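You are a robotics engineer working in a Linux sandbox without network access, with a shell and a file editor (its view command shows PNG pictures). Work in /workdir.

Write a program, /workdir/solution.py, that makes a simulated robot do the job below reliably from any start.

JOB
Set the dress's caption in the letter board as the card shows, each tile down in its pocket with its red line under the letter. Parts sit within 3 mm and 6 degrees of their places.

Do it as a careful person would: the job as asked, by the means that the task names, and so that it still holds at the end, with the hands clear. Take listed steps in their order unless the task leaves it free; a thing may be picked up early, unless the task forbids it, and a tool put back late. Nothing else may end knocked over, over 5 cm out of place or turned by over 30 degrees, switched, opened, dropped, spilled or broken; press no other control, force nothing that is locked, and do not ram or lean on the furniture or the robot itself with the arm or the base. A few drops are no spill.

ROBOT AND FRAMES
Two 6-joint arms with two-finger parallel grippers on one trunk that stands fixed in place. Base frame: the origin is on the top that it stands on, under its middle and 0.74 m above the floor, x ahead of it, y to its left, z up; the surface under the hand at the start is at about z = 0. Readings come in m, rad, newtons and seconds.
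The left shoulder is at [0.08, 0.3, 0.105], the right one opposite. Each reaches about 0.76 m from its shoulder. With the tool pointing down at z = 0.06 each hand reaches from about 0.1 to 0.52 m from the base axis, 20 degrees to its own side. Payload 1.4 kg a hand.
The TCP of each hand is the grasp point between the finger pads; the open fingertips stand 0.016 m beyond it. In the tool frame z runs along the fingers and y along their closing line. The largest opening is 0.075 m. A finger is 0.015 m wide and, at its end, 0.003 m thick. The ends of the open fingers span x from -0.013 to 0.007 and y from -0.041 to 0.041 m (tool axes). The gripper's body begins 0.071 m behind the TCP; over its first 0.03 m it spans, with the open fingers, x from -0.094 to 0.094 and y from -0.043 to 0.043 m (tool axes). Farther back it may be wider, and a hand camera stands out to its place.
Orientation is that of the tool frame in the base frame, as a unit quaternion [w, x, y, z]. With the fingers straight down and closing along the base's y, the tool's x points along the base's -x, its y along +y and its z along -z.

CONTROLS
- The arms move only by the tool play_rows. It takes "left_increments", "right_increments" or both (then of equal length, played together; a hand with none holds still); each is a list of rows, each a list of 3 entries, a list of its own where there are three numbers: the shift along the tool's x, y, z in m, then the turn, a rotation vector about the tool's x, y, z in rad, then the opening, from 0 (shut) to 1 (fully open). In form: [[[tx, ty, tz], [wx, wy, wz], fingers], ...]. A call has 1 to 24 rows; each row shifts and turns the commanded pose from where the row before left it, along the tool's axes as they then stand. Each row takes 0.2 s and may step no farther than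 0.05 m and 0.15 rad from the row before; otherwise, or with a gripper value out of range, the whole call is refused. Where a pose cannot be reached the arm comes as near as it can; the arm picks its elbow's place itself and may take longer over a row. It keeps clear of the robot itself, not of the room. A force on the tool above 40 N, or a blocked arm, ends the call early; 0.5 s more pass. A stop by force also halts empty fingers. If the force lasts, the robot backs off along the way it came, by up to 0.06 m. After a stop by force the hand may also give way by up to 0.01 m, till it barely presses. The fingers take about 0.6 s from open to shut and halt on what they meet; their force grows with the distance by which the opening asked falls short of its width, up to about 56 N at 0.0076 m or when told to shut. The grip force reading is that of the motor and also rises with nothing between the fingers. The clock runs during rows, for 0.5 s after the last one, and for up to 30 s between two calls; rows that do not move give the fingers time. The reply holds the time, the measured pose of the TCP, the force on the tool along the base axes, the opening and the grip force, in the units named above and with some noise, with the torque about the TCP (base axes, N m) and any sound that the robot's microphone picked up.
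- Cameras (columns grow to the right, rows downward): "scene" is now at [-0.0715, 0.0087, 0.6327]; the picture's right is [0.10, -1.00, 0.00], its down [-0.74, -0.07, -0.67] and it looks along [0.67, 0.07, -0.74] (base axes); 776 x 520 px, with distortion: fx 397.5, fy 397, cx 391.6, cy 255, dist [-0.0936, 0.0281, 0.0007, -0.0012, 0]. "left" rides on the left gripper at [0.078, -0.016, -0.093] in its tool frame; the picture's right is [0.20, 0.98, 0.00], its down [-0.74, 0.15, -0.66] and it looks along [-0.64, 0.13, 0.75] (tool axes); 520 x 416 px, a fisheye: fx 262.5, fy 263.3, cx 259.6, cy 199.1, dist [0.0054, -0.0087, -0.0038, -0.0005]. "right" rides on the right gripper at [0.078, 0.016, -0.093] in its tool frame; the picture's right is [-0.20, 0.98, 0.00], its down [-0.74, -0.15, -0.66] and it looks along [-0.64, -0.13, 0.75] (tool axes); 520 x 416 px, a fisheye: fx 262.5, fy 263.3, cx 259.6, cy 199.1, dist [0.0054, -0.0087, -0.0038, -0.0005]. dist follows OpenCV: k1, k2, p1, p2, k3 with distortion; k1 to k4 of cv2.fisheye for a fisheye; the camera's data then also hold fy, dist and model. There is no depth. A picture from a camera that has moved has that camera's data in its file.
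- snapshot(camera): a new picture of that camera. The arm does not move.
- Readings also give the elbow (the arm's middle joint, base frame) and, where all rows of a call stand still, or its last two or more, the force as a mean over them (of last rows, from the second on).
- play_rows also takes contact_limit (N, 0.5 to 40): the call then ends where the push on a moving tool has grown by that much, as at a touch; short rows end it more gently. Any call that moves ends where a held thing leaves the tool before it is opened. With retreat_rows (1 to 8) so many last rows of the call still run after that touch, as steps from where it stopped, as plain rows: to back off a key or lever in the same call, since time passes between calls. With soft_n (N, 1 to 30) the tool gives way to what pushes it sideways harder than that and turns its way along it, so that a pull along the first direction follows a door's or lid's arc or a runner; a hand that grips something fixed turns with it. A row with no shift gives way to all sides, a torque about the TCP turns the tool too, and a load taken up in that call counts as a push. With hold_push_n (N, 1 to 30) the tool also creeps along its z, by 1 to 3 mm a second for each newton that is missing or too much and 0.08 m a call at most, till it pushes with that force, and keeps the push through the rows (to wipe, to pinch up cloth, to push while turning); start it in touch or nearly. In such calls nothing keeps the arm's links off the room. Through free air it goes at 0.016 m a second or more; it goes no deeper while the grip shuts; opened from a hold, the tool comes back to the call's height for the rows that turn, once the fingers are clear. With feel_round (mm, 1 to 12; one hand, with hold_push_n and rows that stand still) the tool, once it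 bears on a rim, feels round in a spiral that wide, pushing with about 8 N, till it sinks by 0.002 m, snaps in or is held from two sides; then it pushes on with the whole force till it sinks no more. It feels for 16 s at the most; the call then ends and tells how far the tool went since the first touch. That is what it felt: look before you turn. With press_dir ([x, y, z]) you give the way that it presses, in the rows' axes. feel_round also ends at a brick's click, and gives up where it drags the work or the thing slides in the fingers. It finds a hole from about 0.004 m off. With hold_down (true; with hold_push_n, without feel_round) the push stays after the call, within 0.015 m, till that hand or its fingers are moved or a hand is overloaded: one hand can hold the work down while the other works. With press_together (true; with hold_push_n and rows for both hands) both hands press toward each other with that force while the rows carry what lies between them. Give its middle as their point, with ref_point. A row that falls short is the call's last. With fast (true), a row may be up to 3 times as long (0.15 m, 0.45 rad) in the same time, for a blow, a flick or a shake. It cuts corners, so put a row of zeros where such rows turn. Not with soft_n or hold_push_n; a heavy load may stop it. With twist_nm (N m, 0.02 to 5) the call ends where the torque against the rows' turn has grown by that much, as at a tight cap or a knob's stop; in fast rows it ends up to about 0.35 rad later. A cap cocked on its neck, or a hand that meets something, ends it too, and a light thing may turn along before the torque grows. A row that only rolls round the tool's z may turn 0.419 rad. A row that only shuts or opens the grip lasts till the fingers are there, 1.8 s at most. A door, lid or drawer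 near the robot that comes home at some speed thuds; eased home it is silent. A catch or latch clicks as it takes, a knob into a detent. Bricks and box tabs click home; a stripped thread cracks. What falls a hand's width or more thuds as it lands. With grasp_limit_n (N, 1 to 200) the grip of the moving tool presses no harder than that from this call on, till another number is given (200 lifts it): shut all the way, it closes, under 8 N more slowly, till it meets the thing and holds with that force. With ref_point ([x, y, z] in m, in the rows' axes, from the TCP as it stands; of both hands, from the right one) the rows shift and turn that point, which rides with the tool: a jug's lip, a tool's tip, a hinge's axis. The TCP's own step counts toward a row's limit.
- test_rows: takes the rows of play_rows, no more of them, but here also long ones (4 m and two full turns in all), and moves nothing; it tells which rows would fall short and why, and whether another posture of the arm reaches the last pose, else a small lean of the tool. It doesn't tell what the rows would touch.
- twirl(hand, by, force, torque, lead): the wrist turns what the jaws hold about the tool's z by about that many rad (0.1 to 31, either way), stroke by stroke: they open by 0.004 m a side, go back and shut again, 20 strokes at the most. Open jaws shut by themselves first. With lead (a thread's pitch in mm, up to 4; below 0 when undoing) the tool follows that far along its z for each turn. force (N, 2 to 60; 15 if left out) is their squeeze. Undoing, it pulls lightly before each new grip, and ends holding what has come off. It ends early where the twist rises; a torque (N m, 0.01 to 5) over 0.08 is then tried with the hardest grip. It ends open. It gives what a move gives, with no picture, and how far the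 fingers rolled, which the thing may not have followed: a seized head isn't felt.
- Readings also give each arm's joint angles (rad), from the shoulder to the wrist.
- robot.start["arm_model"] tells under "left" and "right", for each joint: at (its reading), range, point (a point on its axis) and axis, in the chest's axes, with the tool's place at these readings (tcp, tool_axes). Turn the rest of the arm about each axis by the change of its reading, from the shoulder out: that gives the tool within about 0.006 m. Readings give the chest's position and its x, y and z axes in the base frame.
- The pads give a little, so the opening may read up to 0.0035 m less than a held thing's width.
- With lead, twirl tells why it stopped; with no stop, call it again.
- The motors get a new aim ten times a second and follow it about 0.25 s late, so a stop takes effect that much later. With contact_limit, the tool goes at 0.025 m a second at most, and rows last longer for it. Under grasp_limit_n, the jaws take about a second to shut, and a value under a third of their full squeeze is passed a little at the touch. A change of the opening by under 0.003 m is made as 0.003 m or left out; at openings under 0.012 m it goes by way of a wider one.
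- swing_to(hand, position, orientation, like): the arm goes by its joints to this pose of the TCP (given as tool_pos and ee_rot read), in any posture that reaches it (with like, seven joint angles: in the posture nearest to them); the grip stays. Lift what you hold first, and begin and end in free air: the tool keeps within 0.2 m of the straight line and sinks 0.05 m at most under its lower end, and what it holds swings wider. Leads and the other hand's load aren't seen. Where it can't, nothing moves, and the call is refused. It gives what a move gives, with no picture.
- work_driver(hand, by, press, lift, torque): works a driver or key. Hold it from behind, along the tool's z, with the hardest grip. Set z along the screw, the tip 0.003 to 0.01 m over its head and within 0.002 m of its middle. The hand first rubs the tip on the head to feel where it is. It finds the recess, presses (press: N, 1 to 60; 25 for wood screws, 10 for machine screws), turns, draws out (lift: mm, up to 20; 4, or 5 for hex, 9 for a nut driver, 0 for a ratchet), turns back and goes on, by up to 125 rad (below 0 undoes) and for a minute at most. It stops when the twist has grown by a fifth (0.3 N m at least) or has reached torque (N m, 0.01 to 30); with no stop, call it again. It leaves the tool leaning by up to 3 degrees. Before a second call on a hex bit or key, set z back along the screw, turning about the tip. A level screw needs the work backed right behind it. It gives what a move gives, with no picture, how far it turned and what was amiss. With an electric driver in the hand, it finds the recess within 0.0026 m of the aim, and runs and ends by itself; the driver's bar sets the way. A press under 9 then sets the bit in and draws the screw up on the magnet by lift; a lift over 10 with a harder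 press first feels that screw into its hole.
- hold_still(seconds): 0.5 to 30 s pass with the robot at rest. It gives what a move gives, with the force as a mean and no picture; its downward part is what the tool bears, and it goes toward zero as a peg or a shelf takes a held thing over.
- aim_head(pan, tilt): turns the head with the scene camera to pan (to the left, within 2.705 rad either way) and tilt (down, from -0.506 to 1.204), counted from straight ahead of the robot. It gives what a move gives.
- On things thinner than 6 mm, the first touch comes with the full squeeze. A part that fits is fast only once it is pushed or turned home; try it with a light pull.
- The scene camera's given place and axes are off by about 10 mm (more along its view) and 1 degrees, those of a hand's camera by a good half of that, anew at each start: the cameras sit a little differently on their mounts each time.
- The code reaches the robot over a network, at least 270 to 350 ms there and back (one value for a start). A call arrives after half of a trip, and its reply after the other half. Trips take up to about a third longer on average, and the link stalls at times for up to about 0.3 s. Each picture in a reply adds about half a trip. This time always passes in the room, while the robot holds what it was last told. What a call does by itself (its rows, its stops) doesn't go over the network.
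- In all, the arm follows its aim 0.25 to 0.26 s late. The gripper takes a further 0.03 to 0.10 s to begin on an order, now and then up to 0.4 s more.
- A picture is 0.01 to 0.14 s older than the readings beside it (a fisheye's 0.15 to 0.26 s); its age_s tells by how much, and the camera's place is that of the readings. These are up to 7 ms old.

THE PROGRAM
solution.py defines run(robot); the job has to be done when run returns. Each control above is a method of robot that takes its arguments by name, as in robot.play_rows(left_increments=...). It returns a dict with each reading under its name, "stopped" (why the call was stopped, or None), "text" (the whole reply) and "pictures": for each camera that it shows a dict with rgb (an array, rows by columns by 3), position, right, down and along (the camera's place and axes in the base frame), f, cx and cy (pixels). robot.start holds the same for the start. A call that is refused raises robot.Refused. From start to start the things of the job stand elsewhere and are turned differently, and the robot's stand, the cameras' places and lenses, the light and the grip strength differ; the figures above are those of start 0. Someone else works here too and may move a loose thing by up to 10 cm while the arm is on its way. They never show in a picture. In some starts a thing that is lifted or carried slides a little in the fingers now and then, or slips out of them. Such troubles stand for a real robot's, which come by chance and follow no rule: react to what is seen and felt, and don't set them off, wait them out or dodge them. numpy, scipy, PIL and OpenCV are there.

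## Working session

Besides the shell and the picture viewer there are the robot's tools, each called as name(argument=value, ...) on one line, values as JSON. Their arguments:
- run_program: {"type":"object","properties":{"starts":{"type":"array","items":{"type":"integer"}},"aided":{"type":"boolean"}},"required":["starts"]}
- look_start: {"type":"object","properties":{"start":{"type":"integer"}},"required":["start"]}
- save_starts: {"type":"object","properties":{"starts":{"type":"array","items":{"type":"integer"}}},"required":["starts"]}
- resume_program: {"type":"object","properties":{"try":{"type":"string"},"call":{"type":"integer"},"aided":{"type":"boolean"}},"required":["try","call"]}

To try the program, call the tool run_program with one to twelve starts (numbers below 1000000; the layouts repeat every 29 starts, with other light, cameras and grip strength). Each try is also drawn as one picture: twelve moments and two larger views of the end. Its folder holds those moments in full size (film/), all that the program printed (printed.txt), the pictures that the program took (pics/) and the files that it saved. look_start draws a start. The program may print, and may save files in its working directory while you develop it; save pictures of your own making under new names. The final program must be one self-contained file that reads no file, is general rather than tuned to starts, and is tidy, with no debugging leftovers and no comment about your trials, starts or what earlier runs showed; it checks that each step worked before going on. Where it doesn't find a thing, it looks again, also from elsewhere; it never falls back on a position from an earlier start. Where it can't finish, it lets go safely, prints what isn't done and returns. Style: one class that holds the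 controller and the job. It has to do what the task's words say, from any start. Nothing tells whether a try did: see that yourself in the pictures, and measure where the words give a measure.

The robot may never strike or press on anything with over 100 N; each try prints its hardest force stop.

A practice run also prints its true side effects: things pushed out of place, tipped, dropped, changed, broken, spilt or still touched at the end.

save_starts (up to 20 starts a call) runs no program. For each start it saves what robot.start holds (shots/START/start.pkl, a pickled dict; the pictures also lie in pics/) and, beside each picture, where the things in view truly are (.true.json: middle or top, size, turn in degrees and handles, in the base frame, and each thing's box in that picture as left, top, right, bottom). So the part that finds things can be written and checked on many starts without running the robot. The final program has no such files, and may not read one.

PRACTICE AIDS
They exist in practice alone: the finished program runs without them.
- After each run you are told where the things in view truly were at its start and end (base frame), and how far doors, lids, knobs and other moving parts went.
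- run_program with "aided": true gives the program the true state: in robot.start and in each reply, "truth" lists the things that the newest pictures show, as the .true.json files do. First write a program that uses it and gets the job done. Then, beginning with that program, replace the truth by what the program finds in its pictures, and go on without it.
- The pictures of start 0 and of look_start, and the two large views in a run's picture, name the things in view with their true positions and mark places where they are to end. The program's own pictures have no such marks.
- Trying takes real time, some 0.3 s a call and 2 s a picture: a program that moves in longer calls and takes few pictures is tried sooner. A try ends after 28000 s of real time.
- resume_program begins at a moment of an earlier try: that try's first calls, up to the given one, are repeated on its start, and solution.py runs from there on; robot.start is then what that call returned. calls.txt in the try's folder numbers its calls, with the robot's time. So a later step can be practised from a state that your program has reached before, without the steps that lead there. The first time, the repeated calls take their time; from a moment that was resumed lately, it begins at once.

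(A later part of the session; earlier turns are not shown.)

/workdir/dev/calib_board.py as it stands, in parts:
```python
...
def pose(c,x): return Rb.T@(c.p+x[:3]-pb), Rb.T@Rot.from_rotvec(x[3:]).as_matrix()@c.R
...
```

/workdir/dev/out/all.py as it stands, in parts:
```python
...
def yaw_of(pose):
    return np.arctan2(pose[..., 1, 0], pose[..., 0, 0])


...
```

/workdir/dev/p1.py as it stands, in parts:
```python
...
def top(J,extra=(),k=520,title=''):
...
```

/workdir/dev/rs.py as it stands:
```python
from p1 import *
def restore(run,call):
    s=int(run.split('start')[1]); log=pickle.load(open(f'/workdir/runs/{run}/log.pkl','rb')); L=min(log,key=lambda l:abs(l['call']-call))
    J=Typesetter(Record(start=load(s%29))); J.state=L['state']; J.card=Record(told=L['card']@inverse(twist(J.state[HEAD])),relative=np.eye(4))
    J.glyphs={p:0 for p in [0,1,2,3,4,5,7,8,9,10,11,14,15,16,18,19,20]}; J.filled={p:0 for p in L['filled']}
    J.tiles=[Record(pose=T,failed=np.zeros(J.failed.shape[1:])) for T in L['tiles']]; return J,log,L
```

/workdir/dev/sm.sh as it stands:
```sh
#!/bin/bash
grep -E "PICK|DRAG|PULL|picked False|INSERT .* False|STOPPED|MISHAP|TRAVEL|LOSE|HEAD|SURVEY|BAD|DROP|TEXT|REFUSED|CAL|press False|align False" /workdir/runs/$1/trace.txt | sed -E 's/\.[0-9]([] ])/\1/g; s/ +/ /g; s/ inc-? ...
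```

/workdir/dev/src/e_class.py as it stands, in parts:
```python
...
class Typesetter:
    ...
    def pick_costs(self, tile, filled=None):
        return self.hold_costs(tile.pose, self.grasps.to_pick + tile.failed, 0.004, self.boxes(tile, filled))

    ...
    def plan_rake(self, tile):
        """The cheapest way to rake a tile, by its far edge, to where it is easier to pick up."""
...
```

```bash
cd /workdir/dev; cat src/f_move.py src/g_see.py
```

```text
    # ------------------------------------------------------------ moving

    def rest(self):
        self.take_readings(self.robot.hold_still(seconds=0.5))

    def swing(self, arm, joints):
        """Command a hand to where its joints read as given; unlike rows, this leaves no doubt about the command."""
        pan, shoulder, elbow, pitch, yaw, roll = joints = kept_in_range(joints)
        pose, side = forward(arm.side, joints), arm.side
        with suppress(self.robot.Refused):
            self.take_readings(self.robot.swing_to(
                hand=arm.name, position=pose[:3, 3].tolist(),
                orientation=np.roll(Rotation.from_matrix(pose[:3, :3]).as_quat(), 1).tolist(),
                like=np.array([-side * pan, shoulder, 0, elbow, pitch, np.pi / 2 + side * yaw, -side * roll]).tolist()))
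            arm.command, arm.lead = pose, np.zeros(3)

    def stay(self, arm):
        """Command a hand to where it is, which ends any push; a stretched arm draws back a little."""
        self.swing(arm, self.joints(arm, self.above(arm, self.tool(arm), 0))[0])

    def play(self, arm, way, pace=0.03, lag=0.018, **options):
        """Lead a hand along a way given by the joints' readings; False if it was stopped or held up."""
        rows, before = [], backward(arm.side, arm.read)
        for pose in forward(arm.side, kept_in_range(np.array(way))):
            step = untwist(inverse(arm.command) @ pose)
            count = int(max(np.linalg.norm(step[:3]) / pace, np.linalg.norm(step[3:]) / 0.13)) + 1
            for remaining in range(count, 0, -1):
                step = untwist(inverse(arm.command) @ pose) / remaining
                arm.command = arm.command @ twist(step)
                rows.append(([step[:3].tolist(), step[3:].tolist(), float(arm.opening / FULL_OPENING)], arm.command))
        followed = True
        while rows and followed:
            (increments, commands), rows = zip(*rows[:24]), rows[24:]
            reply = self.robot.play_rows(**{arm.name + "_increments": list(increments)}, **options)
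            self.take_readings(reply)
            followed = not reply["stopped"] and np.linalg.norm((commands[-1] - arm.read)[:3, 3]) < lag
        if not followed:
            self.stay(arm)
            self.note_mishap()
        kept = 0.85 * np.exp(-np.abs(backward(arm.side, arm.read) - before) / 0.2)
        self.forget(np.arange(len(SPREAD))[arm.errors][PLAY], kept)
        return followed

    def note_mishap(self):
        self.mishaps += 1
        if self.mishaps == 25:
            raise RuntimeError("the hands are held up again and again")

    def forget(self, entries, kept):
        """Keep only a part of what is known about some of the calibrated errors."""
        scale = np.ones(len(SPREAD))
        scale[entries] = kept
        self.state *= scale
        self.covariance = self.covariance * np.outer(scale, scale) + np.diag((1 - scale ** 2) * SPREAD ** 2)

    def set_fingers(self, arm, opening):
        arm.opening = min(opening, FULL_OPENING)
        self.play(arm, [backward(arm.side, arm.command)] * (2 if opening else 4), grasp_limit_n=GRIP_FORCE)

    def glide(self, arm, poses, pace=0.01, **options):
        """Move slowly through true poses."""
        return self.play(arm, self.joints(arm, shift(*arm.lead) @ np.array(poses))[0], pace, **options)

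    def nudge(self, arm, goal, tolerance=0.001):
        """Move a short way to a true pose; a fading wobble frees the joints from their friction."""
        beat = np.arange(7)
        wobble = 0.0025 * (1 - beat / 6) * np.array([np.cos(2.4 * beat), np.sin(2.4 * beat), (-1) ** beat])
        for _ in range(2):
            if not self.glide(arm, shift(*wobble) @ goal):
                return False
            miss = (goal - self.tool(arm))[:3, 3]
            if np.abs(miss / [1, 1, 2]).max() < tolerance:
                break
            arm.lead = np.clip(arm.lead + np.clip(0.6 * miss, -0.003, 0.003), -0.007, 0.007)
        return True

    def haul(self, arm, touch, way, depth):
        """Press the fingertips down on something and draw them along a way, leading them on against the friction."""
        shares = np.zeros(1)
        for _ in range(5):
            followed = self.glide(arm, shift(*(np.outer(shares, way) - [0, 0, depth]).T) @ touch, 0.005, lag=0.06)
            missing = 1 - (self.tool(arm) - touch)[:3, 3] @ way / (way @ way)
            if not followed or missing < 0.1:
                break
            shares = np.linspace(shares[-1], min(shares[-1] + missing, 1 + 0.04 / np.linalg.norm(way)), 5)[1:]
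        self.stay(arm)
        self.rise(arm, CARRY_HEIGHT)

    def above(self, arm, pose, height):
        """A pose higher up, drawn toward the arm's foot as far as its reach demands."""
        inward, pulls = [0.06, 0.3 * arm.side] - pose[:2, 3], np.arange(0, 0.08, 0.002)
        options = shift(*np.outer(inward / np.linalg.norm(inward), pulls), height) @ pose
        return options[np.argmax(np.minimum(self.joints(arm, options)[1], 0.04) - pulls)]

    def rise(self, arm, height):
        """Lift a hand out from among the tiles, at first straight up."""
        return self.glide(arm, [self.above(arm, self.tool(arm), lift) for lift in (min(height, 0.018), height)])

    def moving_points(self, arm):
        """Points on a hand and on the tile that it holds."""
        if arm.tile:
            return np.concatenate([self.body(arm, arm.width), apply(arm.grip, box_corners(TILE))])
        return self.body(arm, max(arm.opening, arm.width))

    def route(self, arm, goal):
        """Joint readings along a low way to a true pose that keeps off everything, or None."""
        ends = np.array([backward(arm.side, arm.read), self.joints(arm, goal)[0]])
        share = np.linspace(0, 1, int(np.abs(ends[1] - ends[0]).max() / 0.09) + 3)
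        arch = np.sqrt(np.abs(np.sin(np.pi * share)))
        direct = ends[0] + np.outer(share, ends[1] - ends[0])
        poses = self.tool(arm, direct)
        level = np.interp(share, (0, 1), poses[[0, -1], 2, 3]) - poses[:, 2, 3]
        ways = [self.joints(arm, shift(0, 0, level + lift * arch) @ poses) for lift in (0, 0.01, 0.02, 0.04)]
        ways = [joints for joints, room in ways if room[1:].min() > 0]
        ways += [direct - np.outer(arch, [0, back, 0, 0, 0, 0]) for back in (0, 0.05, 0.1, 0.2, 0.35)]
        points, boxes = self.moving_points(arm), self.boxes()
        gaps = [clearance(self.tool(arm, joints), points, boxes) for joints in ways]
        wanted = np.minimum(np.interp(share, (0, 1), gaps[0][[0, -1]]) - 0.002, 0.011)
        spare = [min((gap - wanted).min(), 0) for gap in gaps]
        best = np.argmax(spare)
        return ways[best][1:] if spare[best] > -0.006 and gaps[0][-1] > -0.004 else None

    def travel(self, arm, goal):
        """Take a hand to a true pose through free air; False if it did not get there."""
        if apply(self.tool(arm), self.moving_points(arm))[:, 2].min() < CARRY_HEIGHT - 0.012:
            self.rise(arm, 0.025)
        for via in ([], [shift(0.27, 0.2 * arm.side, 0.11) @ aimed(-0.4 * arm.side, 0.1)]):
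            for pose in via + [goal]:
                way = self.route(arm, pose)
                if way is None:
                    break
                if not self.play(arm, way):
                    return False
            else:
                self.swing(arm, way[-1])
                return True
        self.note_mishap()
        return False

    def go(self, arm, goal):
        """Travel with one hand, once the other is out of its way."""
        other = self.arms[1 - arm.number]
        self.park(other)
        arm.parked = False
        return other.parked and self.travel(arm, goal)

    def park(self, arm):
        """Take a hand out of the way of the other one and of the head's camera."""
        goal = shift(0.22, 0.4 * arm.side, 0.12) @ aimed(0.55 * arm.side, 0)
        arm.parked = arm.parked or self.travel(arm, goal) or self.rise(arm, 0.04) and self.travel(arm, goal)

    # ------------------------------------------------------------ seeing

    def picture(self, camera):
        return make_view(self.robot.snapshot(camera=camera)["pictures"][camera])

    def steady_picture(self, arm):
        """A picture from a hand's camera, taken once the hand has come to rest."""
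        for _ in range(3):
            view = self.picture(arm.name)
            if np.linalg.norm((view.told - arm.read @ arm.told_mount)[:3, 3]) < 0.0025:
                break
            self.rest()
        return view

    def board_model(self, eye):
        return board_edges(eye, [pocket for pocket in range(len(POCKETS)) if pocket not in self.filled])

    def tile_shadows(self, view, poses, grow=3):
        return shadow(view, [apply(inverse(view.pose) @ pose, box_corners(TILE)) for pose in poses], grow)

    def sight_board(self, view, camera, hidden):
        """Correct the calibration by the board in a picture; camera(state) is where that was taken."""
        board = self.board()
        pivot = (inverse(board) @ view.pose)[:3, 3]
        expected = inverse(view.pose) @ board @ shift(*pivot)
        rate = 1e5 * np.array([untwist(inverse(camera(state) @ expected) @ self.board(state) @ shift(*pivot))
                               for state in self.state + 1e-5 * np.eye(len(SPREAD))]).T
        spread = rate @ self.covariance @ rate.T
        sigma = np.sqrt(np.diag(spread)) + np.repeat([0.001, 0.004], 3)
        fit = search_model(view, board, self.board_model, np.minimum(sigma, 0.05), 30 if sigma.max() > 0.025 else 5,
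                           hidden, pivot, 0.75)
        if fit.share < 0.35 or fit.count < 40 or not board_agrees(view, fit.pose, hidden):
            return False
        spread += inverse(fit.information + np.eye(6)) + np.diag(np.repeat([0.0002, 0.001], 3) ** 2)
        if fit.offset @ np.linalg.solve(spread, fit.offset) > 60:
            return False
        gain = self.covariance @ rate.T @ inverse(spread)
        self.state += gain @ fit.offset
        self.covariance -= gain @ spread @ gain.T
        view.pose = camera(self.state)
        return True

    def look_from_head(self):
        """Find the board, and the card if it is yet to be read, with the hands out of the way."""
        for arm in self.arms:
            self.park(arm)
        self.covariance += np.diag((0.1 * SPREAD) ** 2)
        for pan, tilt in [(0, 0.72), (0, 0.9), (0.25, 0.8), (-0.25, 0.8), (0, 0.5)]:
            self.robot.aim_head(pan=pan, tilt=tilt)
            view = self.picture("scene")
            view.pose = view.told @ twist(self.state[HEAD])
            view.image *= white_balance(view)
            hidden = np.zeros(view.image.shape[:2], np.uint8)
            fit = find_board(view, self.board_model, hidden)
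            if fit:
                self.forget(BOARD, 0)
                self.state[BOARD] = *fit.pose[:2, 3], yaw_of(fit.pose)
                self.board_lost = not self.sight_board(view, lambda state: view.told @ twist(state[HEAD]), hidden)
                self.board_vouched, self.order = True, None
            pose = None if self.card or self.board_lost else find_card(view)
            if pose is not None:
                self.card = Record(told=view.told, relative=inverse(view.pose) @ pose)
                self.glyphs = read_card(view, pose)
            if self.glyphs and not self.board_lost:
                return
        raise RuntimeError("the board or the card is not to be found")

    def find_fingers(self, arm):
        """Measure where a hand's camera sits by where it shows the fingers."""
        self.set_fingers(arm, FULL_OPENING)
        edges = finger_edges(arm.width)
        for heading in (0, -0.5, 0.5, -1):
            if heading:
                self.go(arm, shift(0.3, 0.35 * arm.side, 0.12) @ aimed(heading * arm.side, 0))
            view = self.picture(arm.name)
            arm.gains = white_balance(view)
            view.image *= arm.gains
            view.pose = arm.told_mount
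            fit = search_model(view, np.eye(4), lambda eye: edges, [0.005] * 3 + [0.004] * 3, 25, pivot=view.pose[:3, 3])
            if fit.share > 0.65:
                arm.mount = inverse(fit.pose) @ view.pose
                return
        raise RuntimeError(f"the {arm.name} camera does not show its fingers")

    def look(self, arm):
        """A picture from a hand's camera; where it shows the board, that corrects the calibration."""
        def camera(state):
            return self.tool(arm, joints, state) @ arm.mount

        view = arm.view = self.steady_picture(arm)
        joints = backward(arm.side, arm.read)
        view.pose = camera(self.state)
        view.image *= arm.gains
        view.hand = shadow(view, [apply(inverse(arm.mount), shape) for shape in hand_shapes(arm.width)], 3)
        card = box_corners([*2 * (PANEL_HALF + CARD_BORDER), 0])
        view.hidden = view.hand | shadow(view, [apply(inverse(view.pose) @ self.card_pose(), card)], 2)
        if arm.tile:
            view.hidden |= self.tile_shadows(view, [self.tool(arm) @ arm.grip], 5)
        tiles = [self.seat(pocket) for pocket in self.filled] + [tile.pose for tile in self.tiles]
        hidden = view.hidden | self.tile_shadows(view, tiles)
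        edges = apply(self.board(), self.board_model((inverse(self.board()) @ view.pose)[:3, 3])[:, :3])
        some, plain = (self.shows(view, view.pose, edges, hidden, 0.4, steepness).sum() for steepness in (0.15, 0.3))
        self.covariance[BOARD, BOARD] += np.diag([0.0002, 0.0002, 0.001]) ** 2
        view.board = some >= 45 and self.sight_board(view, camera, hidden)
        self.board_vouched &= not view.board
        self.board_lost = not view.board and (self.board_lost or plain >= 100 and not self.board_vouched)
        return view

    @staticmethod
    def shows(view, cameras, points, hidden, distance=0.33, steepness=0.42, border=15):
        """Which points a camera at some poses shows well."""
        way = cameras[..., None, :3, 3] - points
        length = np.linalg.norm(way, axis=-1)
        pixels = project(view, apply(inverse(cameras), points))
        return ((length < distance) & (way[..., 2] > steepness * length) & in_picture(view, pixels, border)
                & (sample(hidden, pixels) == 0))

    def shows_tile(self, view, pose, distance, steepness, border=15):
        face = apply(pose, face_grid(TILE[:2] / 2, 0.005, TILE[2]).reshape(-1, 3))
        return self.shows(view, view.pose, face, view.hidden, distance, steepness, border).all()

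    def read_tile(self, view, pose):
        """How like a tile's glyph is to that of each pocket."""
        glyph = read_glyph(view, pose)
        return {pocket: likeness(glyph, model) for pocket, model in self.glyphs.items()}

    def tiles_in(self, view):
        """Poses and readings of the loose tiles that a picture shows face up."""
        seated = self.tile_shadows(view, [self.seat(pocket) for pocket in self.filled], 1)
        for pixels in red_lines(view, view.hidden | seated):
            found = []
            for height in (0, BOARD_TOP - 0.002, POCKET_FLOOR + TILE[2]):
                foot = np.append(on_plane(view, pixels.mean(0), height + TILE[2])[0], 0)
                on_board = distance_to((self.board(), [*2 * BOARD_HALF, 0]), foot[None])[0] < 1e-6
                if np.linalg.norm(foot - view.pose[:3, 3]) > (0.33 if height else 0.43) or on_board and not height:
                    continue
                fit = tile_at_line(view, pixels, height, view.hidden)
                if fit and fit.share > 0.6 and fit.count > 25:
                    scores = self.read_tile(view, fit.pose)
                    if max(scores.values()) > (LEGIBLE if height else 0.6):
                        found.append((fit.count * (1 if height else 1.2), fit.pose, scores))
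                    if fit.clear and found:
                        break
            if found:
                yield max(found, key=lambda sighting: sighting[0])[1:]

    def note_tiles(self, view):
        """Bring the list of loose tiles up to date with a picture."""
        seen = []
        for pose, scores in self.tiles_in(view):
            near = sorted((tile for tile in self.tiles if np.linalg.norm((tile.pose - pose)[:3, 3]) < 0.026),
                          key=lambda tile: apart(tile.pose, pose))
            tile = near[0] if near else Record(quality=-np.inf, failed=np.zeros(self.failed.shape[1:]))
            self.tiles = [other for other in self.tiles if not any(other is old for old in near)] + [tile]
            seen.append(tile)
            way = view.pose[:3, 3] - apply(pose, np.array([[0, 0, TILE[2]]]))[0]
            legible = max(scores.values()) > LEGIBLE and self.shows_tile(view, pose, 1, 0, 3)
            quality = way[2] / (way @ way) * (1 if legible else 0.01)
            if quality > tile.quality or legible and np.linalg.norm(way) < 0.22:
                tile.pose = pose
            if quality > tile.quality:
                tile.scores, tile.quality = scores, quality
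                tile.printed = learn_print(view, pose) if legible else None
        for tile in list(self.tiles):
            if not any(tile is other for other in seen) and self.shows_tile(view, tile.pose, 0.26, 0.35):
                fit = fit_tile(view, tile.pose, view.hidden, LYING, tile.printed)
                if fit.clear:
                    tile.pose = fit.pose
                else:
                    self.lose(tile)
        self.unseen &= ~self.shows(view, view.pose, self.spots, cv2.dilate(view.hidden, np.ones((41, 41))), border=35)

    def lose(self, tile):
        """Strike a tile off the list, and mark its surroundings to be searched."""
        self.tiles = [other for other in self.tiles if other is not tile]
        self.unseen |= np.linalg.norm(self.spots[:, :2] - tile.pose[:2, 3], axis=1) < 0.14

    def outlooks(self, arm):
        """Poses, well above everything, from which a hand can look about."""
        pan, reach, z, heading, tilt = np.array(list(product(
            np.arange(-1.5, 0.7, 0.3) * arm.side, np.arange(0.14, 0.6, 0.07), (0.1, 0.15),
            np.arange(-1.5, 1.6, 0.5), (-0.35, 0, 0.35, 0.7)))).T
        poses = shift(0.06 + reach * np.cos(pan), 0.3 * arm.side + reach * np.sin(pan), z) @ aimed(pan + heading, tilt)
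        across = poses[:, 1, 3] * arm.side
        poses = poses[(self.joints(arm, poses)[1] > 0.15) & (across > -0.05) & (across < 0.45) & (poses[:, 0, 3] > 0.17)]
        return poses[clearance(poses, self.body(arm, FULL_OPENING), self.boxes()) > 0.035]

    def calibrate(self, arm):
        """Look at the board in several postures, to learn how far the arm is from its readings."""
        self.find_fingers(arm)
        view = self.look(arm)
        visited, sightings = [], 0
        while sightings < 5:
            if len(visited) > 14:
                raise RuntimeError(f"the {arm.name} camera does not show the board")
            if self.board_lost:
                self.look_from_head()
            poses = self.outlooks(arm)
            pockets = apply(self.board(), np.column_stack([POCKETS, np.full(len(POCKETS), BOARD_TOP)]))
            shown = self.shows(view, poses @ arm.mount, pockets, view.hand).mean(1)
            joints = self.joints(arm, poses)[0]
            novelty = np.min([np.linalg.norm(joints - old, axis=1) for old in visited], 0) if visited else 1
            best = np.argmax(shown ** 2 * novelty)
            visited.append(joints[best])
            if self.go(arm, poses[best]):
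                view = self.look(arm)
                sightings += view.board
                if view.board:
                    self.note_tiles(view)

    def tour(self, points, pending, distance=0.33):
        """Pictures from the hands that between them show the pending points, which they strike off."""
        for arm in sorted(self.arms, key=lambda arm: arm.parked):
            poses = self.outlooks(arm)
            hand = cv2.dilate(arm.view.hand, np.ones((41, 41)))
            shown = self.shows(arm.view, poses @ arm.mount, points, hand, distance, border=45)
            for _ in range(20):
                turns = np.abs(self.joints(arm, poses)[0] - backward(arm.side, arm.read)).max(1)
                gains = (shown & pending & (points[:, 1] * arm.side > -0.04)).sum(1)
                best = np.argmax(gains / (1 + 0.3 * turns))
                if gains[best] <= 0.002 * len(points):
                    break
                if self.go(arm, poses[best]):
                    pending &= ~shown[best]
                    yield self.look(arm)
                    if self.board_lost:
                        self.look_from_head()
                shown[best] = False

    def survey(self, until):
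        """Look over the unseen parts of the table till a condition holds."""
        if not until():
            for view in self.tour(self.spots, self.unseen):
                self.note_tiles(view)
                if until():
                    break
```

```bash
cd /workdir/dev; cat src/h_job.py; cat tail.py
```

```text
    # ------------------------------------------------------------ handling tiles

    def holds(self, arm):
        return 0.014 < arm.width < 0.056

    def pick(self, plan):
        """Take up a tile; False if it is not as planned or does not come."""
        arm, tile, planned = plan.arm, plan.tile, plan.tile.pose
        grasp, width = self.grasps.pose[plan.grasp], self.grasps.width[plan.grasp]
        arm.opening = min(width + 0.02, FULL_OPENING)
        if not self.go(arm, self.above(arm, planned @ grasp, CARRY_HEIGHT)):
            self.blame(tile.failed, plan)
            return False
        self.note_tiles(self.look(arm))
        openings = np.minimum(width + np.array([0.02, 0.016, 0.012, 0.008]), FULL_OPENING)
        room = clearance(np.array([tile.pose @ grasp] * 4), self.body(arm, openings), self.boxes(tile))
        moved = untwist(inverse(planned) @ tile.pose)
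        if (self.board_lost or not any(other is tile for other in self.tiles) or room.max() < -0.003
                or np.abs(moved).max() > 0.2 or np.abs(moved[:3]).max() > 0.012):
            self.blame(tile.failed, plan, 0.2)
            return False
        arm.opening = openings[np.argmax(room > min(room.max() - 0.0005, 0.004))]
        if self.straddle(arm, tile, grasp) and self.grab(arm, tile):
            return True
        self.blame(tile.failed, plan)
        self.rise(arm, CARRY_HEIGHT)
        self.note_tiles(self.look(arm))
        return False

    def straddle(self, arm, tile, grasp):
        """Bring the open fingers down on both sides of a tile, by sight as long as its face shows."""
        sigma = LYING if tile.pose[2, 3] < 0.006 else PERCHED
        for lift in (0.018, 0, 0, 0):
            if not self.nudge(arm, shift(0, 0, lift) @ tile.pose @ grasp, 0.002):
                return False
            view = self.look(arm)
            fit = follow_tile(view, tile.pose, view.hidden, 0.6 * sigma, tile.printed, -1 if lift else 0.004)
            if fit.found:
                tile.pose = fit.pose
            elif lift or not fit.faceless:
                return False
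            miss = np.abs(tile.pose @ grasp - self.tool(arm))[:3, 3]
            if np.all(miss < [0.0025, 0.0025, 0.0018]):
                break
        return miss.max() < 0.004

    def grab(self, arm, tile):
        """Shut the fingers on a tile and lift it."""
        grip, opening = inverse(self.tool(arm)) @ tile.pose, arm.opening
        self.set_fingers(arm, 0)
        if not self.holds(arm):
            self.set_fingers(arm, opening)
            return False
        self.tiles = [other for other in self.tiles if other is not tile]
        arm.tile, arm.grip = tile, squared(grip)
        self.rise(arm, max(CARRY_HEIGHT - tile.pose[2, 3], 0.025))
        return self.watch(arm)

    def watch(self, arm):
        """Look how the held tile sits in the fingers, and where the board is; False if the tile is gone."""
        across = np.abs(arm.grip[1, :3]) > 0.7
        sigma = np.concatenate([np.where(across, 0.0005, 0.0015), np.where(across, 0.03, 0.007)])
        view = self.look(arm)
        fit = follow_tile(view, self.tool(arm) @ squared(arm.grip), None, sigma, arm.tile.printed, BOARD_TOP + 0.001)
        if fit.found:
            arm.grip = inverse(self.tool(arm)) @ fit.pose
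        else:
            self.rest()
        if self.holds(arm):
            return True
        arm.tile.pose = self.tool(arm) @ arm.grip
        self.lose(arm.tile)
        arm.tile = None
        self.note_tiles(self.look(arm))
        return False

    def carry(self, arm, pose):
        """Take the held tile to just over a pose; False if it did not get there."""
        arrived = self.go(arm, self.above(arm, pose @ inverse(arm.grip), CARRY_HEIGHT - pose[2, 3]))
        return self.watch(arm) and arrived

    def let_go(self, arm, gap):
        """Open the fingers a little and draw them off the tile."""
        tile, arm.tile = arm.tile, None
        tile.pose = self.tool(arm) @ arm.grip
        self.set_fingers(arm, np.abs(arm.grip[1, :3]) @ TILE + 2 * gap)
        self.rise(arm, CARRY_HEIGHT)
        return tile

    def put_down(self, arm, wish):
        """Put the held tile on a free place of the table, as near as may be to the pose wished."""
        place, tried = wish, []
        for _ in range(4):
            places = self.free_places(None)
            poses = places @ inverse(arm.grip)
            costs = np.linalg.norm(places - wish, axis=1) @ [0.1, 0.1, 0, 1] + 0.1 * self.reach_cost(arm, poses)
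            costs += sum(apart(places, old) < 0.02 for old in tried)
            order = np.argsort(costs)[:200]
            room = clearance(poses[order], self.body(arm, arm.width + 0.012), self.boxes())
            place = places[order[np.argmin(costs[order] + 100 * np.maximum(0.002 - room, 0))]]
            tried.append(place)
            arrived = self.carry(arm, place)
            if not arm.tile:
                return
            self.note_tiles(arm.view)
            if arrived and all(distance_to(box, place[None, :3, 3])[0] > 0.028 for box in self.boxes()):
                break
        else:
            place = levelled(self.tool(arm) @ arm.grip)
        self.glide(arm, shift(0, 0, [0.018, 0.006, 0, -0.004, -0.002]) @ place @ inverse(arm.grip))
        tile = self.let_go(arm, 0.006)
        tile.pose, tile.failed = levelled(tile.pose), 0.3 * tile.failed
        self.tiles.append(tile)
        self.note_tiles(self.look(arm))

    def rake_tile(self, plan):
        """Lay the shut fingers over a tile's far edge and draw it nearer."""
        arm, tile, planned = plan.arm, plan.tile, plan.tile.pose
        arm.opening = 0
        self.hauls.append(plan.touch)
        if not self.go(arm, self.above(arm, plan.touch, 0.045)):
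            return
        for _ in range(2):
            view = self.look(arm)
            fit = follow_tile(view, tile.pose, view.hidden, LYING, tile.printed)
            if not fit.found or apart(fit.pose, planned) > 0.02 or self.board_lost:
                self.rise(arm, 0.02)
                break
            tile.pose, touch = fit.pose, shift(*(fit.pose - planned)[:3, 3]) @ plan.touch
            self.nudge(arm, shift(0, 0, 0.018) @ touch, 0.002)
        else:
            self.haul(arm, touch, plan.way, 0)
        self.lose(tile)
        self.note_tiles(self.look(arm))

    def pull_board(self, plan):
        """Hook the shut fingertips into an empty pocket and pull the board nearer."""
        arm, before = plan.arm, self.board()
        touch = inverse(self.seat(plan.pocket)) @ plan.touch
        arm.opening = 0
        self.hauls.append(plan.touch)
        if self.go(arm, self.above(arm, plan.touch, 0.045)) and self.look(arm).board:
            self.nudge(arm, self.seat(plan.pocket) @ shift(0, 0, 0.014) @ touch, 0.002)
            self.look(arm)
            if not self.board_lost:
                self.haul(arm, self.seat(plan.pocket) @ touch, plan.way, 0.013)
        self.look_from_head()
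        self.pulled += max(apart(before, self.board()), 0.007)

    def insertion_fits(self, arm, pocket):
        """Whether the tile can go into a pocket as it now sits in the fingers."""
        poses = shift(0, 0, [0.002, 0.012]) @ self.seat(pocket) @ inverse(arm.grip)
        return (pocket in self.pockets_for(arm.tile) and self.joints(arm, poses)[1].min() > 0.005
                and clearance(poses, self.body(arm, arm.width), self.boxes()).min() > -0.0005)

    def offset_from(self, pocket, pose):
        """Where a tile is from its seat: the shift and turn, with the height of its highest lower corner."""
        relative = inverse(self.seat(pocket)) @ pose
        offset = untwist(relative)
        offset[2] = apply(relative, box_corners(TILE)[::2])[:, 2].max()
        return offset

    def align(self, arm, pocket):
        """Bring the held tile just over its pocket; False if the tile or the board gets away."""
        self.board_vouched = False
        self.glide(arm, [self.seat(pocket) @ shift(0, 0, 0.022) @ inverse(arm.grip)])
        for _ in range(4):
            goal = self.seat(pocket) @ shift(0, 0, BOARD_TOP - POCKET_FLOOR + 0.004) @ inverse(arm.grip)
            followed = self.nudge(arm, goal)
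            if not self.watch(arm) or self.board_lost or not followed:
                return False
            offset = self.offset_from(pocket, self.tool(arm) @ arm.grip)
            if np.abs(offset[:2]).max() < 0.001 and np.abs(offset[3:]).max() < 0.04:
                break
        return np.abs(offset[:2]).max() < 0.004

    def press_in(self, arm, pocket):
        """Lower the held tile, circling a little so that it finds the pocket; False if it stays on the rim.

        The camera judges distance worst along its line of sight, so further goes aim nearer and farther.
        """
        beat, aim = np.arange(17), np.zeros(2)
        depth = np.interp(beat, (0, 1, 3, 10, 14, 16), (0.009, 0.006, 0.002, -0.001, -0.006, -0.002))
        circle = 0.002 * np.interp(beat, (2, 6, 10, 15), (0, 1, 1, 0)) * [np.cos(1.3 * beat), np.sin(1.3 * beat)]
        sight = (inverse(arm.grip) @ arm.mount)[:2, 3]
        for bias in np.outer([0, 0, 0.003, -0.003, 0.0055], sight / np.linalg.norm(sight)):
            way = shift(*circle + (aim + bias)[:, None], depth)
            followed = self.glide(arm, self.seat(pocket) @ way @ inverse(arm.grip))
            if not self.watch(arm) or not followed:
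                return False
            offset = self.offset_from(pocket, self.tool(arm) @ arm.grip)
            if offset[2] < 0.0045 and np.abs(offset[:2]).max() < 0.007:
                return True
            if self.board_lost:
                return False
            aim = np.clip(aim + 0.7 * (bias - offset[:2]), -0.003, 0.003)
        return False

    def insert(self, arm, pocket):
        """Set the held tile in a pocket; it stays in the hand if it will not go in."""
        for _ in range(4):
            if self.board_lost:
                self.look_from_head()
            if not arm.tile or not self.insertion_fits(arm, pocket):
                return
            if not self.carry(arm, self.seat(pocket)) or self.board_lost or not self.insertion_fits(arm, pocket):
                continue
            if self.align(arm, pocket) and self.press_in(arm, pocket):
                self.filled[pocket] = self.let_go(arm, 0.003)
                self.check_pocket(pocket, self.look(arm))
                return
            self.rise(arm, CARRY_HEIGHT - POCKET_FLOOR)

    def is_seated(self, pocket, pose):
        return np.all(np.abs(self.offset_from(pocket, pose)) < [0.0028, 0.0028, 0.004, 0.1, 0.1, 0.1])

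    def check_pocket(self, pocket, view):
        """Strike a pocket off the filled ones if a picture shows that its tile is not down in it."""
        tile, seat = self.filled[pocket], self.seat(pocket)
        if not view.board or not self.shows_tile(view, seat, 0.3, 0.25, 5):
            return
        for printed in (None, tile.printed):
            fit = follow_tile(view, seat, view.hidden, SEATED, printed, BOARD_TOP + 0.001)
            if (fit.found if printed is tile.printed else fit.clear) and self.is_seated(pocket, fit.pose):
                return
        del self.filled[pocket]
        tile.pose, self.order = fit.pose, None
        self.tiles.append(tile)
        self.note_tiles(view)

    # ------------------------------------------------------------ the job

    def pockets_for(self, tile):
        """The open pockets in which the card shows a tile's glyph."""
        least = max(max(tile.scores.values()) - 0.035, LEGIBLE - 0.05)
        return [pocket for pocket, score in tile.scores.items() if score > least and pocket not in self.filled]

    def all_found(self):
        """Whether a loose tile is known for each open pocket."""
        fits = np.array([[pocket in self.pockets_for(tile) for tile in self.tiles] for pocket in self.glyphs])
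        return fits[linear_sum_assignment(fits, maximize=True)].sum() + len(self.filled) == len(self.glyphs)

    def adopt_seated(self):
        """Count the loose tiles that are down in a right pocket as set."""
        for tile in list(self.tiles):
            for pocket in self.pockets_for(tile):
                if self.is_seated(pocket, tile.pose):
                    self.filled[pocket] = tile
                    self.tiles = [other for other in self.tiles if other is not tile]

    def is_awkward(self, tile):
        """Whether a tile lies on something, or will be hard to pick up once the board is full."""
        return tile.pose[2, 3] > 0.008 or self.pick_costs(tile, self.glyphs).min() > AWKWARD

    def next_plan(self):
        """The next move: what lies awkwardly is fetched first, then the pockets are filled."""
        open_pockets = set(self.glyphs) - set(self.filled)
        if self.pulled < 0.025 and any(np.min(
                [self.reach_cost(arm, self.seat(pocket) @ self.grasps.pose) for arm in self.arms]
                + self.grasps.to_insert + self.failed[pocket]) > AWKWARD for pocket in open_pockets):
            plan = self.plan_pull()
            if plan.cost < 3:
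                return plan
        for tile in filter(self.is_awkward, self.tiles):
            plan = self.plan_fetch(tile)
            if plan.cost < 9:
                return plan
        if self.order is None:
            self.order = self.pocket_order()
        for pocket in self.order:
            plans = [self.plan_tile(tile, pocket) for tile in self.tiles if pocket in self.pockets_for(tile)]
            plan = min(plans, key=lambda plan: plan.cost, default=None)
            if plan and plan.cost < 12:
                return plan
        rakes = (self.plan_rake(tile) for tile in self.tiles if self.pockets_for(tile) and tile.pose[2, 3] < 0.008)
        return next((plan for plan in rakes if plan.cost < 5), None)

    def move_tile(self, plan):
        """Take a tile to its pocket, or to a place on the table."""
        arm = plan.arm
        if not self.pick(plan):
            return
        if plan.pocket is not None:
            self.insert(arm, plan.pocket)
            if plan.pocket not in self.filled:
                self.blame(self.failed[plan.pocket], plan, 0.6)
        if arm.tile:
            self.put_down(arm, plan.place)

    def inspect(self):
        """Look at all the set tiles once more."""
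        faces = apply(self.board(), np.column_stack([POCKETS, np.full(len(POCKETS), POCKET_FLOOR + TILE[2])]))
        for view in self.tour(faces, np.isin(np.arange(len(POCKETS)), list(self.filled)), 0.24):
            for pocket in list(self.filled):
                if self.shows_tile(view, self.seat(pocket), 0.26, 0.4, 25):
                    self.check_pocket(pocket, view)

    def set_caption(self):
        for arm in self.arms:
            self.stay(arm)
        self.look_from_head()
        for arm in self.arms:
            self.calibrate(arm)
        searches = 0
        for _ in range(5 * len(self.glyphs)):
            if self.board_lost:
                self.look_from_head()
            self.survey(self.all_found)
            self.adopt_seated()
            if len(self.filled) == len(self.glyphs):
                self.inspect()
                if len(self.filled) == len(self.glyphs):
                    return
            elif plan := self.next_plan():
                plan.act(plan)
            elif searches < 2:
                searches += 1
                self.unseen[:] = True
                self.survey(lambda: False)
            else:
                return

    def run(self):
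        try:
            self.set_caption()
        except (RuntimeError, self.robot.Refused) as trouble:
            print("Stopped:", trouble)
        for arm in self.arms:
            self.mishaps = 0
            with suppress(RuntimeError, self.robot.Refused):
                if arm.tile:
                    self.put_down(arm, levelled(self.tool(arm) @ arm.grip))
                self.park(arm)
        for pocket in sorted(set(self.glyphs) - set(self.filled)):
            print(f"Not done: no tile is set in row {pocket // 7 + 1}, place {pocket % 7 + 1}.")


def run(robot):
    Typesetter(robot).run()


# ======== practice-only logging
import pickle as _pk, time as _tm, traceback as _tb
_CAP=2000
_LOG=[]; _MV=[]; _J=[None]; _T=[]; _N=[0]; _NAMES=dict(zip([0,1,2,3,4,5,7,8,9,10,11,14,15,16,18,19,20],'VELVETDRESS£55U26')); _C={}; _W=[_tm.time()]
class _Cap(BaseException): pass
def _f(a,k=1e3): return np.array2string(np.asarray(a,float)*k,precision=1,floatmode='fixed',suppress_small=True,max_line_width=200)
def _mm(v): return _f(np.r_[v[:3]*1e3,np.degrees(v[3:])],1)
def _p(*a): _T.append(f'{_N[0]:4d} '+' '.join(map(str,a)))
def _c(k): _C[k]=_C.get(k,0)+1
class _Robot:
    def __init__(s,r): s.r=r; s.start=r.start; s.Refused=r.Refused; s.last=r.start
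    def __getattr__(s,n):
        def f(**k):
            if _N[0]>_CAP or _tm.time()-_W[0]>3000: raise _Cap()
            try: rep=getattr(s.r,n)(**k)
            except s.Refused as e: _p('REFUSED',n,str(e)[:150]); _c('refused'); raise
            _N[0]+=1; s.last=rep
            if n=='hold_still': _c('rest')
            if n=='play_rows':
                a=[a for a in _J[0].arms if a.name+'_increments' in k][0]
                _MV.append(dict(call=_N[0],arm=a.name,rows=k[a.name+'_increments'],t=rep['t'],q=rep[a.name+'_joint angles'],pos=rep[a.name+'_tool_pos'],cmd=a.command,force=rep[a.name+'_ft_force'],w=rep[a.name+'_gripper_width'],gf=rep[a.name+'_gripper_force'],text=rep['text'][:500] if rep['stopped'] or np.linalg.norm(a.command[:3,3]-rep[a.name+'_tool_pos'])>.012 else ''))
            if rep.get('stopped'): _p('STOPPED',rep['stopped'][:120]); _c('stop')
            for l in rep.get('text','').split('\n'):
                if 'short' in l or 'sound' in l or 'thud' in l: _p('TEXT',l[:200]); _c('text')
            return rep
        return f
def _wrap(name,before=None,after=None):
    old=getattr(Typesetter,name)
    def new(s,*a,**k):
        x=before(s,*a,**k) if before else None
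        r=old(s,*a,**k)
        if after: after(s,r,x,*a,**k)
        return r
    setattr(Typesetter,name,new)
def _nm(t): return _NAMES.get(max(t.scores,key=t.scores.get),'?')
def _gr(s,k): G=s.grasps; return f'q{G.quarter[k]} tilt{np.degrees(np.arccos(-G.pose[k,2,2]))*np.sign(-G.pose[k][2,0]):.0f} inc{np.degrees(np.arcsin(G.pose[k,2,1])):.0f} w{G.width[k]*1e3:.0f}'
_FIT=[None]; _sm=search_model
def search_model(*a,**k):
    _FIT[0]=r=_sm(*a,**k); return r
_FT=[None]; _ft=follow_tile
def follow_tile(view,pose,*a,**k):
    _FT[0]=r=_ft(view,pose,*a,**k); _LOG[-1].setdefault('fits',[]).append(r.pose)
    _p('    tile','clear' if r.clear else 'found' if r.found else 'NOTFOUND',f'{r.share:.2f} {r.count}',_mm(untwist(inverse(pose)@r.pose))); r.found or _c('unfit'); return r
def _pre_look(s,arm): _FIT[0]=None
def _look(s,v,x,arm):
    f=_FIT[0]
    _LOG.append(dict(call=_N[0],arm=arm.name,pose=v.pose,tool=s.tool(arm),board=s.board(),seen=v.board,grip=arm.grip if arm.tile else None,filled=set(s.filled),width=arm.width,mount=arm.mount,read=arm.read,told=v.told,tiles=[t.pose for t in s.tiles],card=s.card_pose(),state=s.state.copy(),gains=arm.gains))
    _p('  look',arm.name[0],'board',bool(v.board),'LOST'*bool(s.board_lost),f and f'{f.share:.2f} {f.count}',_mm(f.offset) if f and f.count else '')
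_wrap('look',_pre_look,_look)
_wrap('look_from_head',None,lambda s,r,x:(_c('head'),_p('HEAD board',_f(s.state[BOARD]*[1e3,1e3,57.3],1),len(s.glyphs))))
_wrap('calibrate',None,lambda s,r,x,arm:_p('CAL',arm.name,_f(s.state[arm.errors][:6],57.3),_f(s.state[arm.errors][FOOT]),_f(s.state[arm.errors][TOOL]),'tiles',len(s.tiles)))
_wrap('survey',lambda s,w:_N[0],lambda s,r,x,w:_N[0]>x and (_c('survey'),_p('SURVEY',_N[0]-x,len(s.tiles),'of',len(s.glyphs)-len(s.filled),' '.join(f'{_nm(t)}:{max(t.scores.values()):.2f}({t.pose[0,3]*1e3:.0f},{t.pose[1,3]*1e3:.0f},{t.pose[2,3]*1e3:.0f})' for t in s.tiles))))
_wrap('pick',lambda s,p:_p('PICK',_nm(p.tile),_f(p.tile.pose[:3,3]),p.arm.name,_gr(s,p.grasp),'->',p.pocket if p.pocket is not None else _f(p.place[:2,3]),f'cost {p.cost:.1f}'),lambda s,r,x,p:(_c('pick' if r else 'nopick'),_p(' picked',r,p.arm.width,_mm(untwist(s.grasps.pose[p.grasp]@p.arm.grip)) if r else '')))
_wrap('rake_tile',lambda s,p:(_c('drag'),_p('DRAG',_nm(p.tile),_f(p.tile.pose[:3,3]),p.arm.name,_f(p.way),f'tilt {np.degrees(np.arccos(-p.touch[2,2])):.0f} cost {p.cost:.1f}')),lambda s,r,x,p:_p('DRAGGED',_f(p.tile.pose[:3,3]),any(t is p.tile for t in s.tiles)))
_wrap('pull_board',lambda s,p:(_c('pull'),_p('PULL',p.pocket,p.arm.name,f'cost {p.cost:.1f}')),lambda s,r,x,p:_p('PULLED',_f(s.pulled)))
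_wrap('glide',None,lambda s,r,x,arm,poses,*a,**k:'lag' in k and _p('   haul',_f(s.tool(arm)[:3,3]),'lead',_f(arm.command[:3,3]-arm.read[:3,3])))
_wrap('insert',None,lambda s,r,x,arm,p:(_c('in' if p in s.filled else 'notin'),_p('INSERT',p,p in s.filled)))
_wrap('press_in',None,lambda s,r,x,arm,p:(r or _c('nopress'),_p(' press',r)))
_wrap('align',None,lambda s,r,x,arm,p:(r or _c('noalign'),_p(' align',r)))
_wrap('put_down',None,lambda s,r,x,*a:(_c('down'),_p('PUT DOWN')))
_wrap('inspect',None,lambda s,r,x:(_c('inspect'),_p('INSPECTED',len(s.filled))))
_wrap('lose',None,lambda s,r,x,t:(_c('lose'),_p('LOSE',_nm(t),_f(t.pose[:3,3]))))
_wrap('note_mishap',lambda s:(_c('mishap'),_p('MISHAP')))
_wrap('watch',None,lambda s,r,x,arm:_LOG[-1].update(grip=arm.grip) if r else (_c('drop'),_p('DROPPED')))
_wrap('travel',None,lambda s,r,x,arm,g:r or (_c('nogo'),_p('TRAVEL FAILED',arm.name,_f(g[:3,3]),_mm(untwist(inverse(g)@s.tool(arm))))))
_wrap('nudge',lambda s,*a:_N[0],lambda s,r,x,arm,g,*a:_p('   nudge',_N[0]-x,_f(s.tool(arm)[:3,3]-g[:3,3]),'lead',_f(arm.command[:3,3]-arm.read[:3,3])))
_wrap('check_pocket',lambda s,p,v:_FT.__setitem__(0,None),lambda s,r,x,p,v:(p in s.filled or _c('unset'),_p('  CHECK',p,'skipped' if _FT[0] is None else 'ok' if p in s.filled else 'BAD')))
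_of=Typesetter.offset_from
def _off(s,p,pose):
    r=_of(s,p,pose)
    if abs(r[:2]).max()<.02: _p('    offset',_mm(r))
    return r
Typesetter.offset_from=_off
def run(robot):
    J=_J[0]=Typesetter(_Robot(robot)); t=_tm.process_time(); _W[0]=_tm.time()
    try: J.run()
    except _Cap: print('CAPPED')
    finally:
        print('filled',len(J.filled),'calls',_N[0],'cpu',round(_tm.process_time()-t),'wall',round(_tm.time()-_W[0]),_C)
        open('trace.txt','w').write('\n'.join(_T)+'\n'); _pk.dump(_LOG,open('log.pkl','wb')); _pk.dump(_MV,open('moves.pkl','wb'))
```

```bash
cd /workdir/dev; ls /workdir/runs | tail -5; ./sm.sh 022_start99 120 | tail -50; cat p1.py
```

```text
021_start70
021_start74
021_start77
022_start106
022_start99
 8 HEAD board [524 36 -92] 17
 28 CAL left [ 0 -0 0 -2 -0 1] [-0 -0 -2] [ 0 -0 0 -4 1 1] tiles 11
 49 CAL right [-0 0 0 -1 1 1] [-0 -0 -1] [-0 0 0 3 1 -2] tiles 11
 95 SURVEY 46 17 of 17 D:0.94(330,350,0) 6:0.98(374,215,-1) E:0.97(692,-32,0) 5:0.98(685,-227,-1) £:0.99(297,-20,-1) E:0
 95 DRAG E [691 -32 0] right [-43 -25 0] tilt 50 cost 2.1
 109 LOSE E [693 -28 2]
 110 DRAGGED [693 -28 2] False
 110 PICK E [366 46 0] left q1 tilt40 -> 4 cost 1.5
 135 PICK T [461 374 -2] left q1 tilt43 -> 5 cost 2.1
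 161 PICK V [684 403 -0] left q2 tilt45 -> [595 365] cost 3.6
 178 PICK V [594 365 -1] left q1 tilt35 -> 3 cost 1.2
 202 PICK L [ 391 -235 -0] right q1 tilt0 -> [ 355 -115] cost 2.3
 222 PICK L [ 355 -115 -1] left q1 tilt30 -> 2 cost 0.8
 249 PICK E [ 410 -153 0] left q1 tilt35 -> 1 cost 1.2
 308 SURVEY 30 12 of 12 £:0.99(297,-20,-1) 2:0.98(275,-343,-2) S:0.98(290,-148,-0) 5:0.99(504,-200,-0) S:0.98(580,289,-1
 308 PICK S [ 290 -147 -0] right q2 tilt40 -> 11 cost 1.3
 334 PICK V [680 194 -2] left q3 tilt45 w41 -> [475 245] cost 3.5
 359 PICK V [475 240 -2] left q1 tilt25 -> 0 cost 0.7
 384 PICK S [575 287 -1] left q2 tilt20 -> [475 245] cost 1.4
 387 picked False 0.0583 
 391 HEAD board [524 48 -92] 17
 391 PICK S [579 289 -2] left q3 tilt30 -> [535 245] cost 1.4
 408 PICK S [535 244 -0] left q2 tilt-15 -> 10 cost 0.2
 435 PICK U [687 307 -1] left q0 tilt46 -> [535 245] cost 1.9
 454 PICK U [534 245 -1] left q0 tilt20 -> 18 cost 0.2
 468 HEAD board [523 48 -92] 17
 481 PICK 2 [ 275 -343 -1] right q1 tilt10 -> 19 cost 0.3
 512 PICK D [324 349 -0] left q2 tilt-15 -> 7 cost 0.1
 535 PICK R [366 120 -1] left q2 tilt-15 -> 8 cost 0.1
 563 PICK 5 [ 504 -199 -0] right q2 tilt35 -> 16 cost 1.0
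 587 PICK 6 [368 214 0] left q0 tilt30 -> 20 cost 0.7
 614 PICK £ [296 -20 -1] left q2 tilt-5 -> 14 cost 0.0
 635 PICK 5 [ 685 -227 -1] right q3 tilt49 -> [355 5] cost 1.8
 655 PICK 5 [355 3 -0] left q2 tilt-5 -> 15 cost 0.0
 762 SURVEY 83 1 of 1 E:0.99(659,-47,-0)
 845 SURVEY 83 1 of 1 E:0.99(659,-47,-0)
from lib import *
def fake(s):
    d=load(s); J=Typesetter(Record(start=d)); B,tl=truth(s); J.state[BOARD]=[B[0,3],B[1,3],yaw_of(B)]
    c=None
    for k in (s,s+29):
        try: v=make_view(load(k)['pictures']['scene'])
        except Exception: continue
        v.image*=white_balance(v); c=find_card(v)
        if c is not None:
            f=find_board(v,lambda e:board_edges(e,np.arange(21)),np.zeros(v.image.shape[:2],np.uint8)); c=B@inverse(f.pose)@c; break
    if c is None: c=flat(max(B[0,3]+.27,.7),B[1,3],-np.pi/2,.13)@turn('x',1.05); print('card guessed',s)
    J.card=Record(told=np.eye(4),relative=c); J.glyphs={p:0 for p in [0,1,2,3,4,5,7,8,9,10,11,14,15,16,18,19,20]}
    J.tiles=[Record(pose=T,failed=np.zeros(J.failed.shape[1:]),drags=0) for T in tl]; return J
def top(J,extra=(),k=520,title=''):
    im=np.full((500,620,3),255,np.uint8); P=lambda p:np.int32(np.stack([310-p[...,1]*k,490-p[...,0]*k],-1))
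    for s in(1,-1):
        for r in(.62,.66,.70): cv2.circle(im,tuple(P(np.array([.06,.3*s]))),int(r*k),(220,220,220),1)
    for pose,size in J.boxes(): cv2.polylines(im,[cv2.convexHull(P(apply(pose,box_corners(size))))],True,(0,0,0),1)
    for p in J.glyphs: cv2.polylines(im,[cv2.convexHull(P(apply(J.seat(p),box_corners(TILE))))],True,(0,160,0),1)
    for t in J.tiles: cv2.polylines(im,[P(apply(t.pose,np.array([[-.011,BAR_Y,0],[.011,BAR_Y,0]])))],False,(0,0,255),1)
    for T,c in extra: cv2.polylines(im,[cv2.convexHull(P(apply(T,box_corners(TILE))))],True,c,2)
    cv2.putText(im,title,(4,14),0,.5,0); return im
if __name__=='__main__':
  for s in map(int,sys.argv[1:]):
    J=fake(s); t=time.time(); G=J.grasps; tilt=(np.degrees(np.arccos(-G.pose[:,2,2]))*np.sign(-G.pose[:,2,0])).round().astype(int); inc=np.degrees(np.arcsin(G.pose[:,2,1])).round().astype(int); mis=np.degrees(np.arccos(abs(G.pose[:,:,1]).max(1))).round().astype(int)
    bad=[];hi=[]
    for T in J.tiles:
        c=J.pick_costs(T)
        if np.isinf(c.min()):
            reach=min(J.reach_cost(a,T.pose@G.pose).min() for a in J.arms)
            bad.append((*T.pose[:2,3].round(2).tolist(),round(float(np.hypot(T.pose[0,3]-.06,abs(T.pose[1,3])-.3)),3),'blocked' if reach<9 else 'far'))
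        elif c.min()>1.5: k=c.min(0).argmin(); hi.append((int(tilt[k]),int(inc[k]),int(mis[k]),round(float(c.min()),1)))
    n=len(J.tiles); J.tiles=[]; o=J.pocket_order(); P=[]
    for p in o:
        c=J.insert_costs(p)+G.to_pick; P.append((p,int(tilt[c.min(0).argmin()]) if c.min()<99 else 99,round(float(c.min()),1))); J.filled[p]=0
    print(s,n,'tiles',bad,hi,'pockets',[p for p in P if abs(p[1])>30],flush=True)
```

```bash
cd /workdir/dev; grep -nE "^ *(9[5-9]|10[0-9]|110|6[7-9][0-9]) " /workdir/runs/022_start99/trace.txt | cut -c1-170 | head -70; cat > q11.py <<'E'
from rs import *
J,log,L=restore('022_start99',760)
print(L['call'],L['filled'],[T[:3,3].round(3) for T in L['tiles']])
t=J.tiles[0]; print(yaw_of(t.pose))
print('pick',J.pick_costs(t).min(1), 'nofill',J.pick_costs(t,[]).min(1))
r=J.plan_rake(t); print('rake',r.cost)
im=top(J)
J,log,L=restore('022_start99',111)
for t in J.tiles: print(t.pose[:2,3].round(3),J.pick_costs(t,J.glyphs).min().round(2),J.pick_costs(t).min().round(2))
cv2.imwrite('out/a.png',np.hstack([im,top(J)]))
E
python3 q11.py
```

```text
29:  95   look l board False  None 
30:  95 SURVEY 46 17 of 17 D:0.94(330,350,0) 6:0.98(374,215,-1) E:0.97(692,-32,0) 5:0.98(685,-227,-1) £:0.99(297,-20,-1) E:0.99(367,47,0) R:0.96(368,120,-1) 2:0.98(275,-3
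31:  95 DRAG E [691.9 -32.5   0.1] right [-43.3 -25.0   0.0] tilt 50 cost 2.1
32: 102   look r board False  None 
33: 102     tile clear 0.80 66 [-2.3 -2.5  2.8  0.0 -0.3 -1.6]
34: 103    nudge 1 [ 0.6 -1.9  0.0] lead [-0.5  1.9 -0.0]
35: 104   look r board False  None 
36: 104     tile clear 0.94 77 [-0.5 -0.9 -0.1  0.0 -0.1 -0.1]
37: 105    nudge 1 [ 0.9 -0.6 -0.4] lead [-0.9  0.5  0.4]
38: 106    haul [703.1 -21.4  29.4] lead [-0.8 -1.0 -4.0]
39: 107    haul [663.0 -44.9  32.7] lead [-5.2 -3.2 -7.3]
40: 109 LOSE E [693.1 -28.2   2.7]
41: 110   look r board True  0.82 55 [-2.2 -1.3  1.3  0.1  0.2 -0.1]
42: 110 DRAGGED [693.1 -28.2   2.7] False
43: 110 PICK E [366.7  46.7   0.2] left q1 tilt40 inc0 w30 -> 4 cost 1.5
626: 671   look l board True  0.84 73 [-1.1  1.0 -0.6 -0.5 -0.0  0.0]
627: 671     tile found 0.67 74 [-0.3 -0.3 -0.8 -0.0 -0.1 -0.1]
628: 673    nudge 1 [-0.4 -0.0  0.1] lead [ 0.3  0.2 -0.3]
629: 674   look l board True  0.90 61 [-0.4 -0.0  0.2 -0.2 -0.1  0.0]
630: 674     tile found 0.69 76 [-0.2 -0.4 -0.2  0.0  0.5 -0.1]
631: 674     offset [ 0.0  0.1 10.1  0.1  0.5 -0.0]
632: 674  align True
633: 676   look l board True  0.78 47 [ 0.3 -0.6 -0.3 -0.0 -0.1 -0.1]
634: 676     tile clear 0.75 72 [ 0.1 -0.3  0.3 -0.0  1.5 -0.1]
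635: 676     offset [-0.6  0.3 -0.5  0.3  1.6 -0.1]
636: 676  press True
637: 679   look l board True  0.93 82 [-0.4  0.7  0.1 -0.4 -0.0 -0.1]
638: 679     tile clear 0.95 57 [ 0.1  0.2 -0.0  0.2  0.9 -0.1]
639: 679     offset [ 0.1  0.2  0.3  0.2  0.9 -0.1]
640: 679   CHECK 15 ok
641: 679 INSERT 15 True
642: 682   look l board False  None 
643: 685   look l board True  0.88 98 [ 1.0 -1.1 -0.8 -0.4  0.1 -0.2]
644: 688   look l board False  None 
645: 691   look l board True  0.72 86 [ 0.5  2.1  0.9 -0.1 -0.1  0.3]
646: 694   look l board True  0.83 91 [ 0.0 -0.2  0.4 -0.0  0.2  0.2]
647: 697   look l board False  None 
759 {0, 1, 2, 3, 4, 5, 7, 8, 10, 11, 14, 15, 16, 18, 19, 20} [array([ 0.659, -0.047, -0.   ])]
-2.696054990542893
pick [   inf 0.9025] nofill [   inf 0.9025]
rake inf
[0.33 0.35] 0.0 0.0
[0.374 0.215] 0.0 0.0
[ 0.685 -0.227] 0.42 0.42
[ 0.297 -0.02 ] 0.0 0.0
[0.367 0.047] 0.0 0.0
[0.368 0.12 ] 0.0 0.0
[ 0.275 -0.343] 0.0 0.0
[ 0.391 -0.235] 0.0 0.0
[ 0.288 -0.148] 0.0 0.0
[ 0.412 -0.153] 0.0 0.0
[ 0.507 -0.199] 0.02 0.02
[0.461 0.374] 0.0 0.0
[0.566 0.29 ] 0.07 0.07
[0.681 0.195] 1.27 1.27
[0.688 0.307] 0.39 0.39
[0.684 0.403] 0.92 0.92
```

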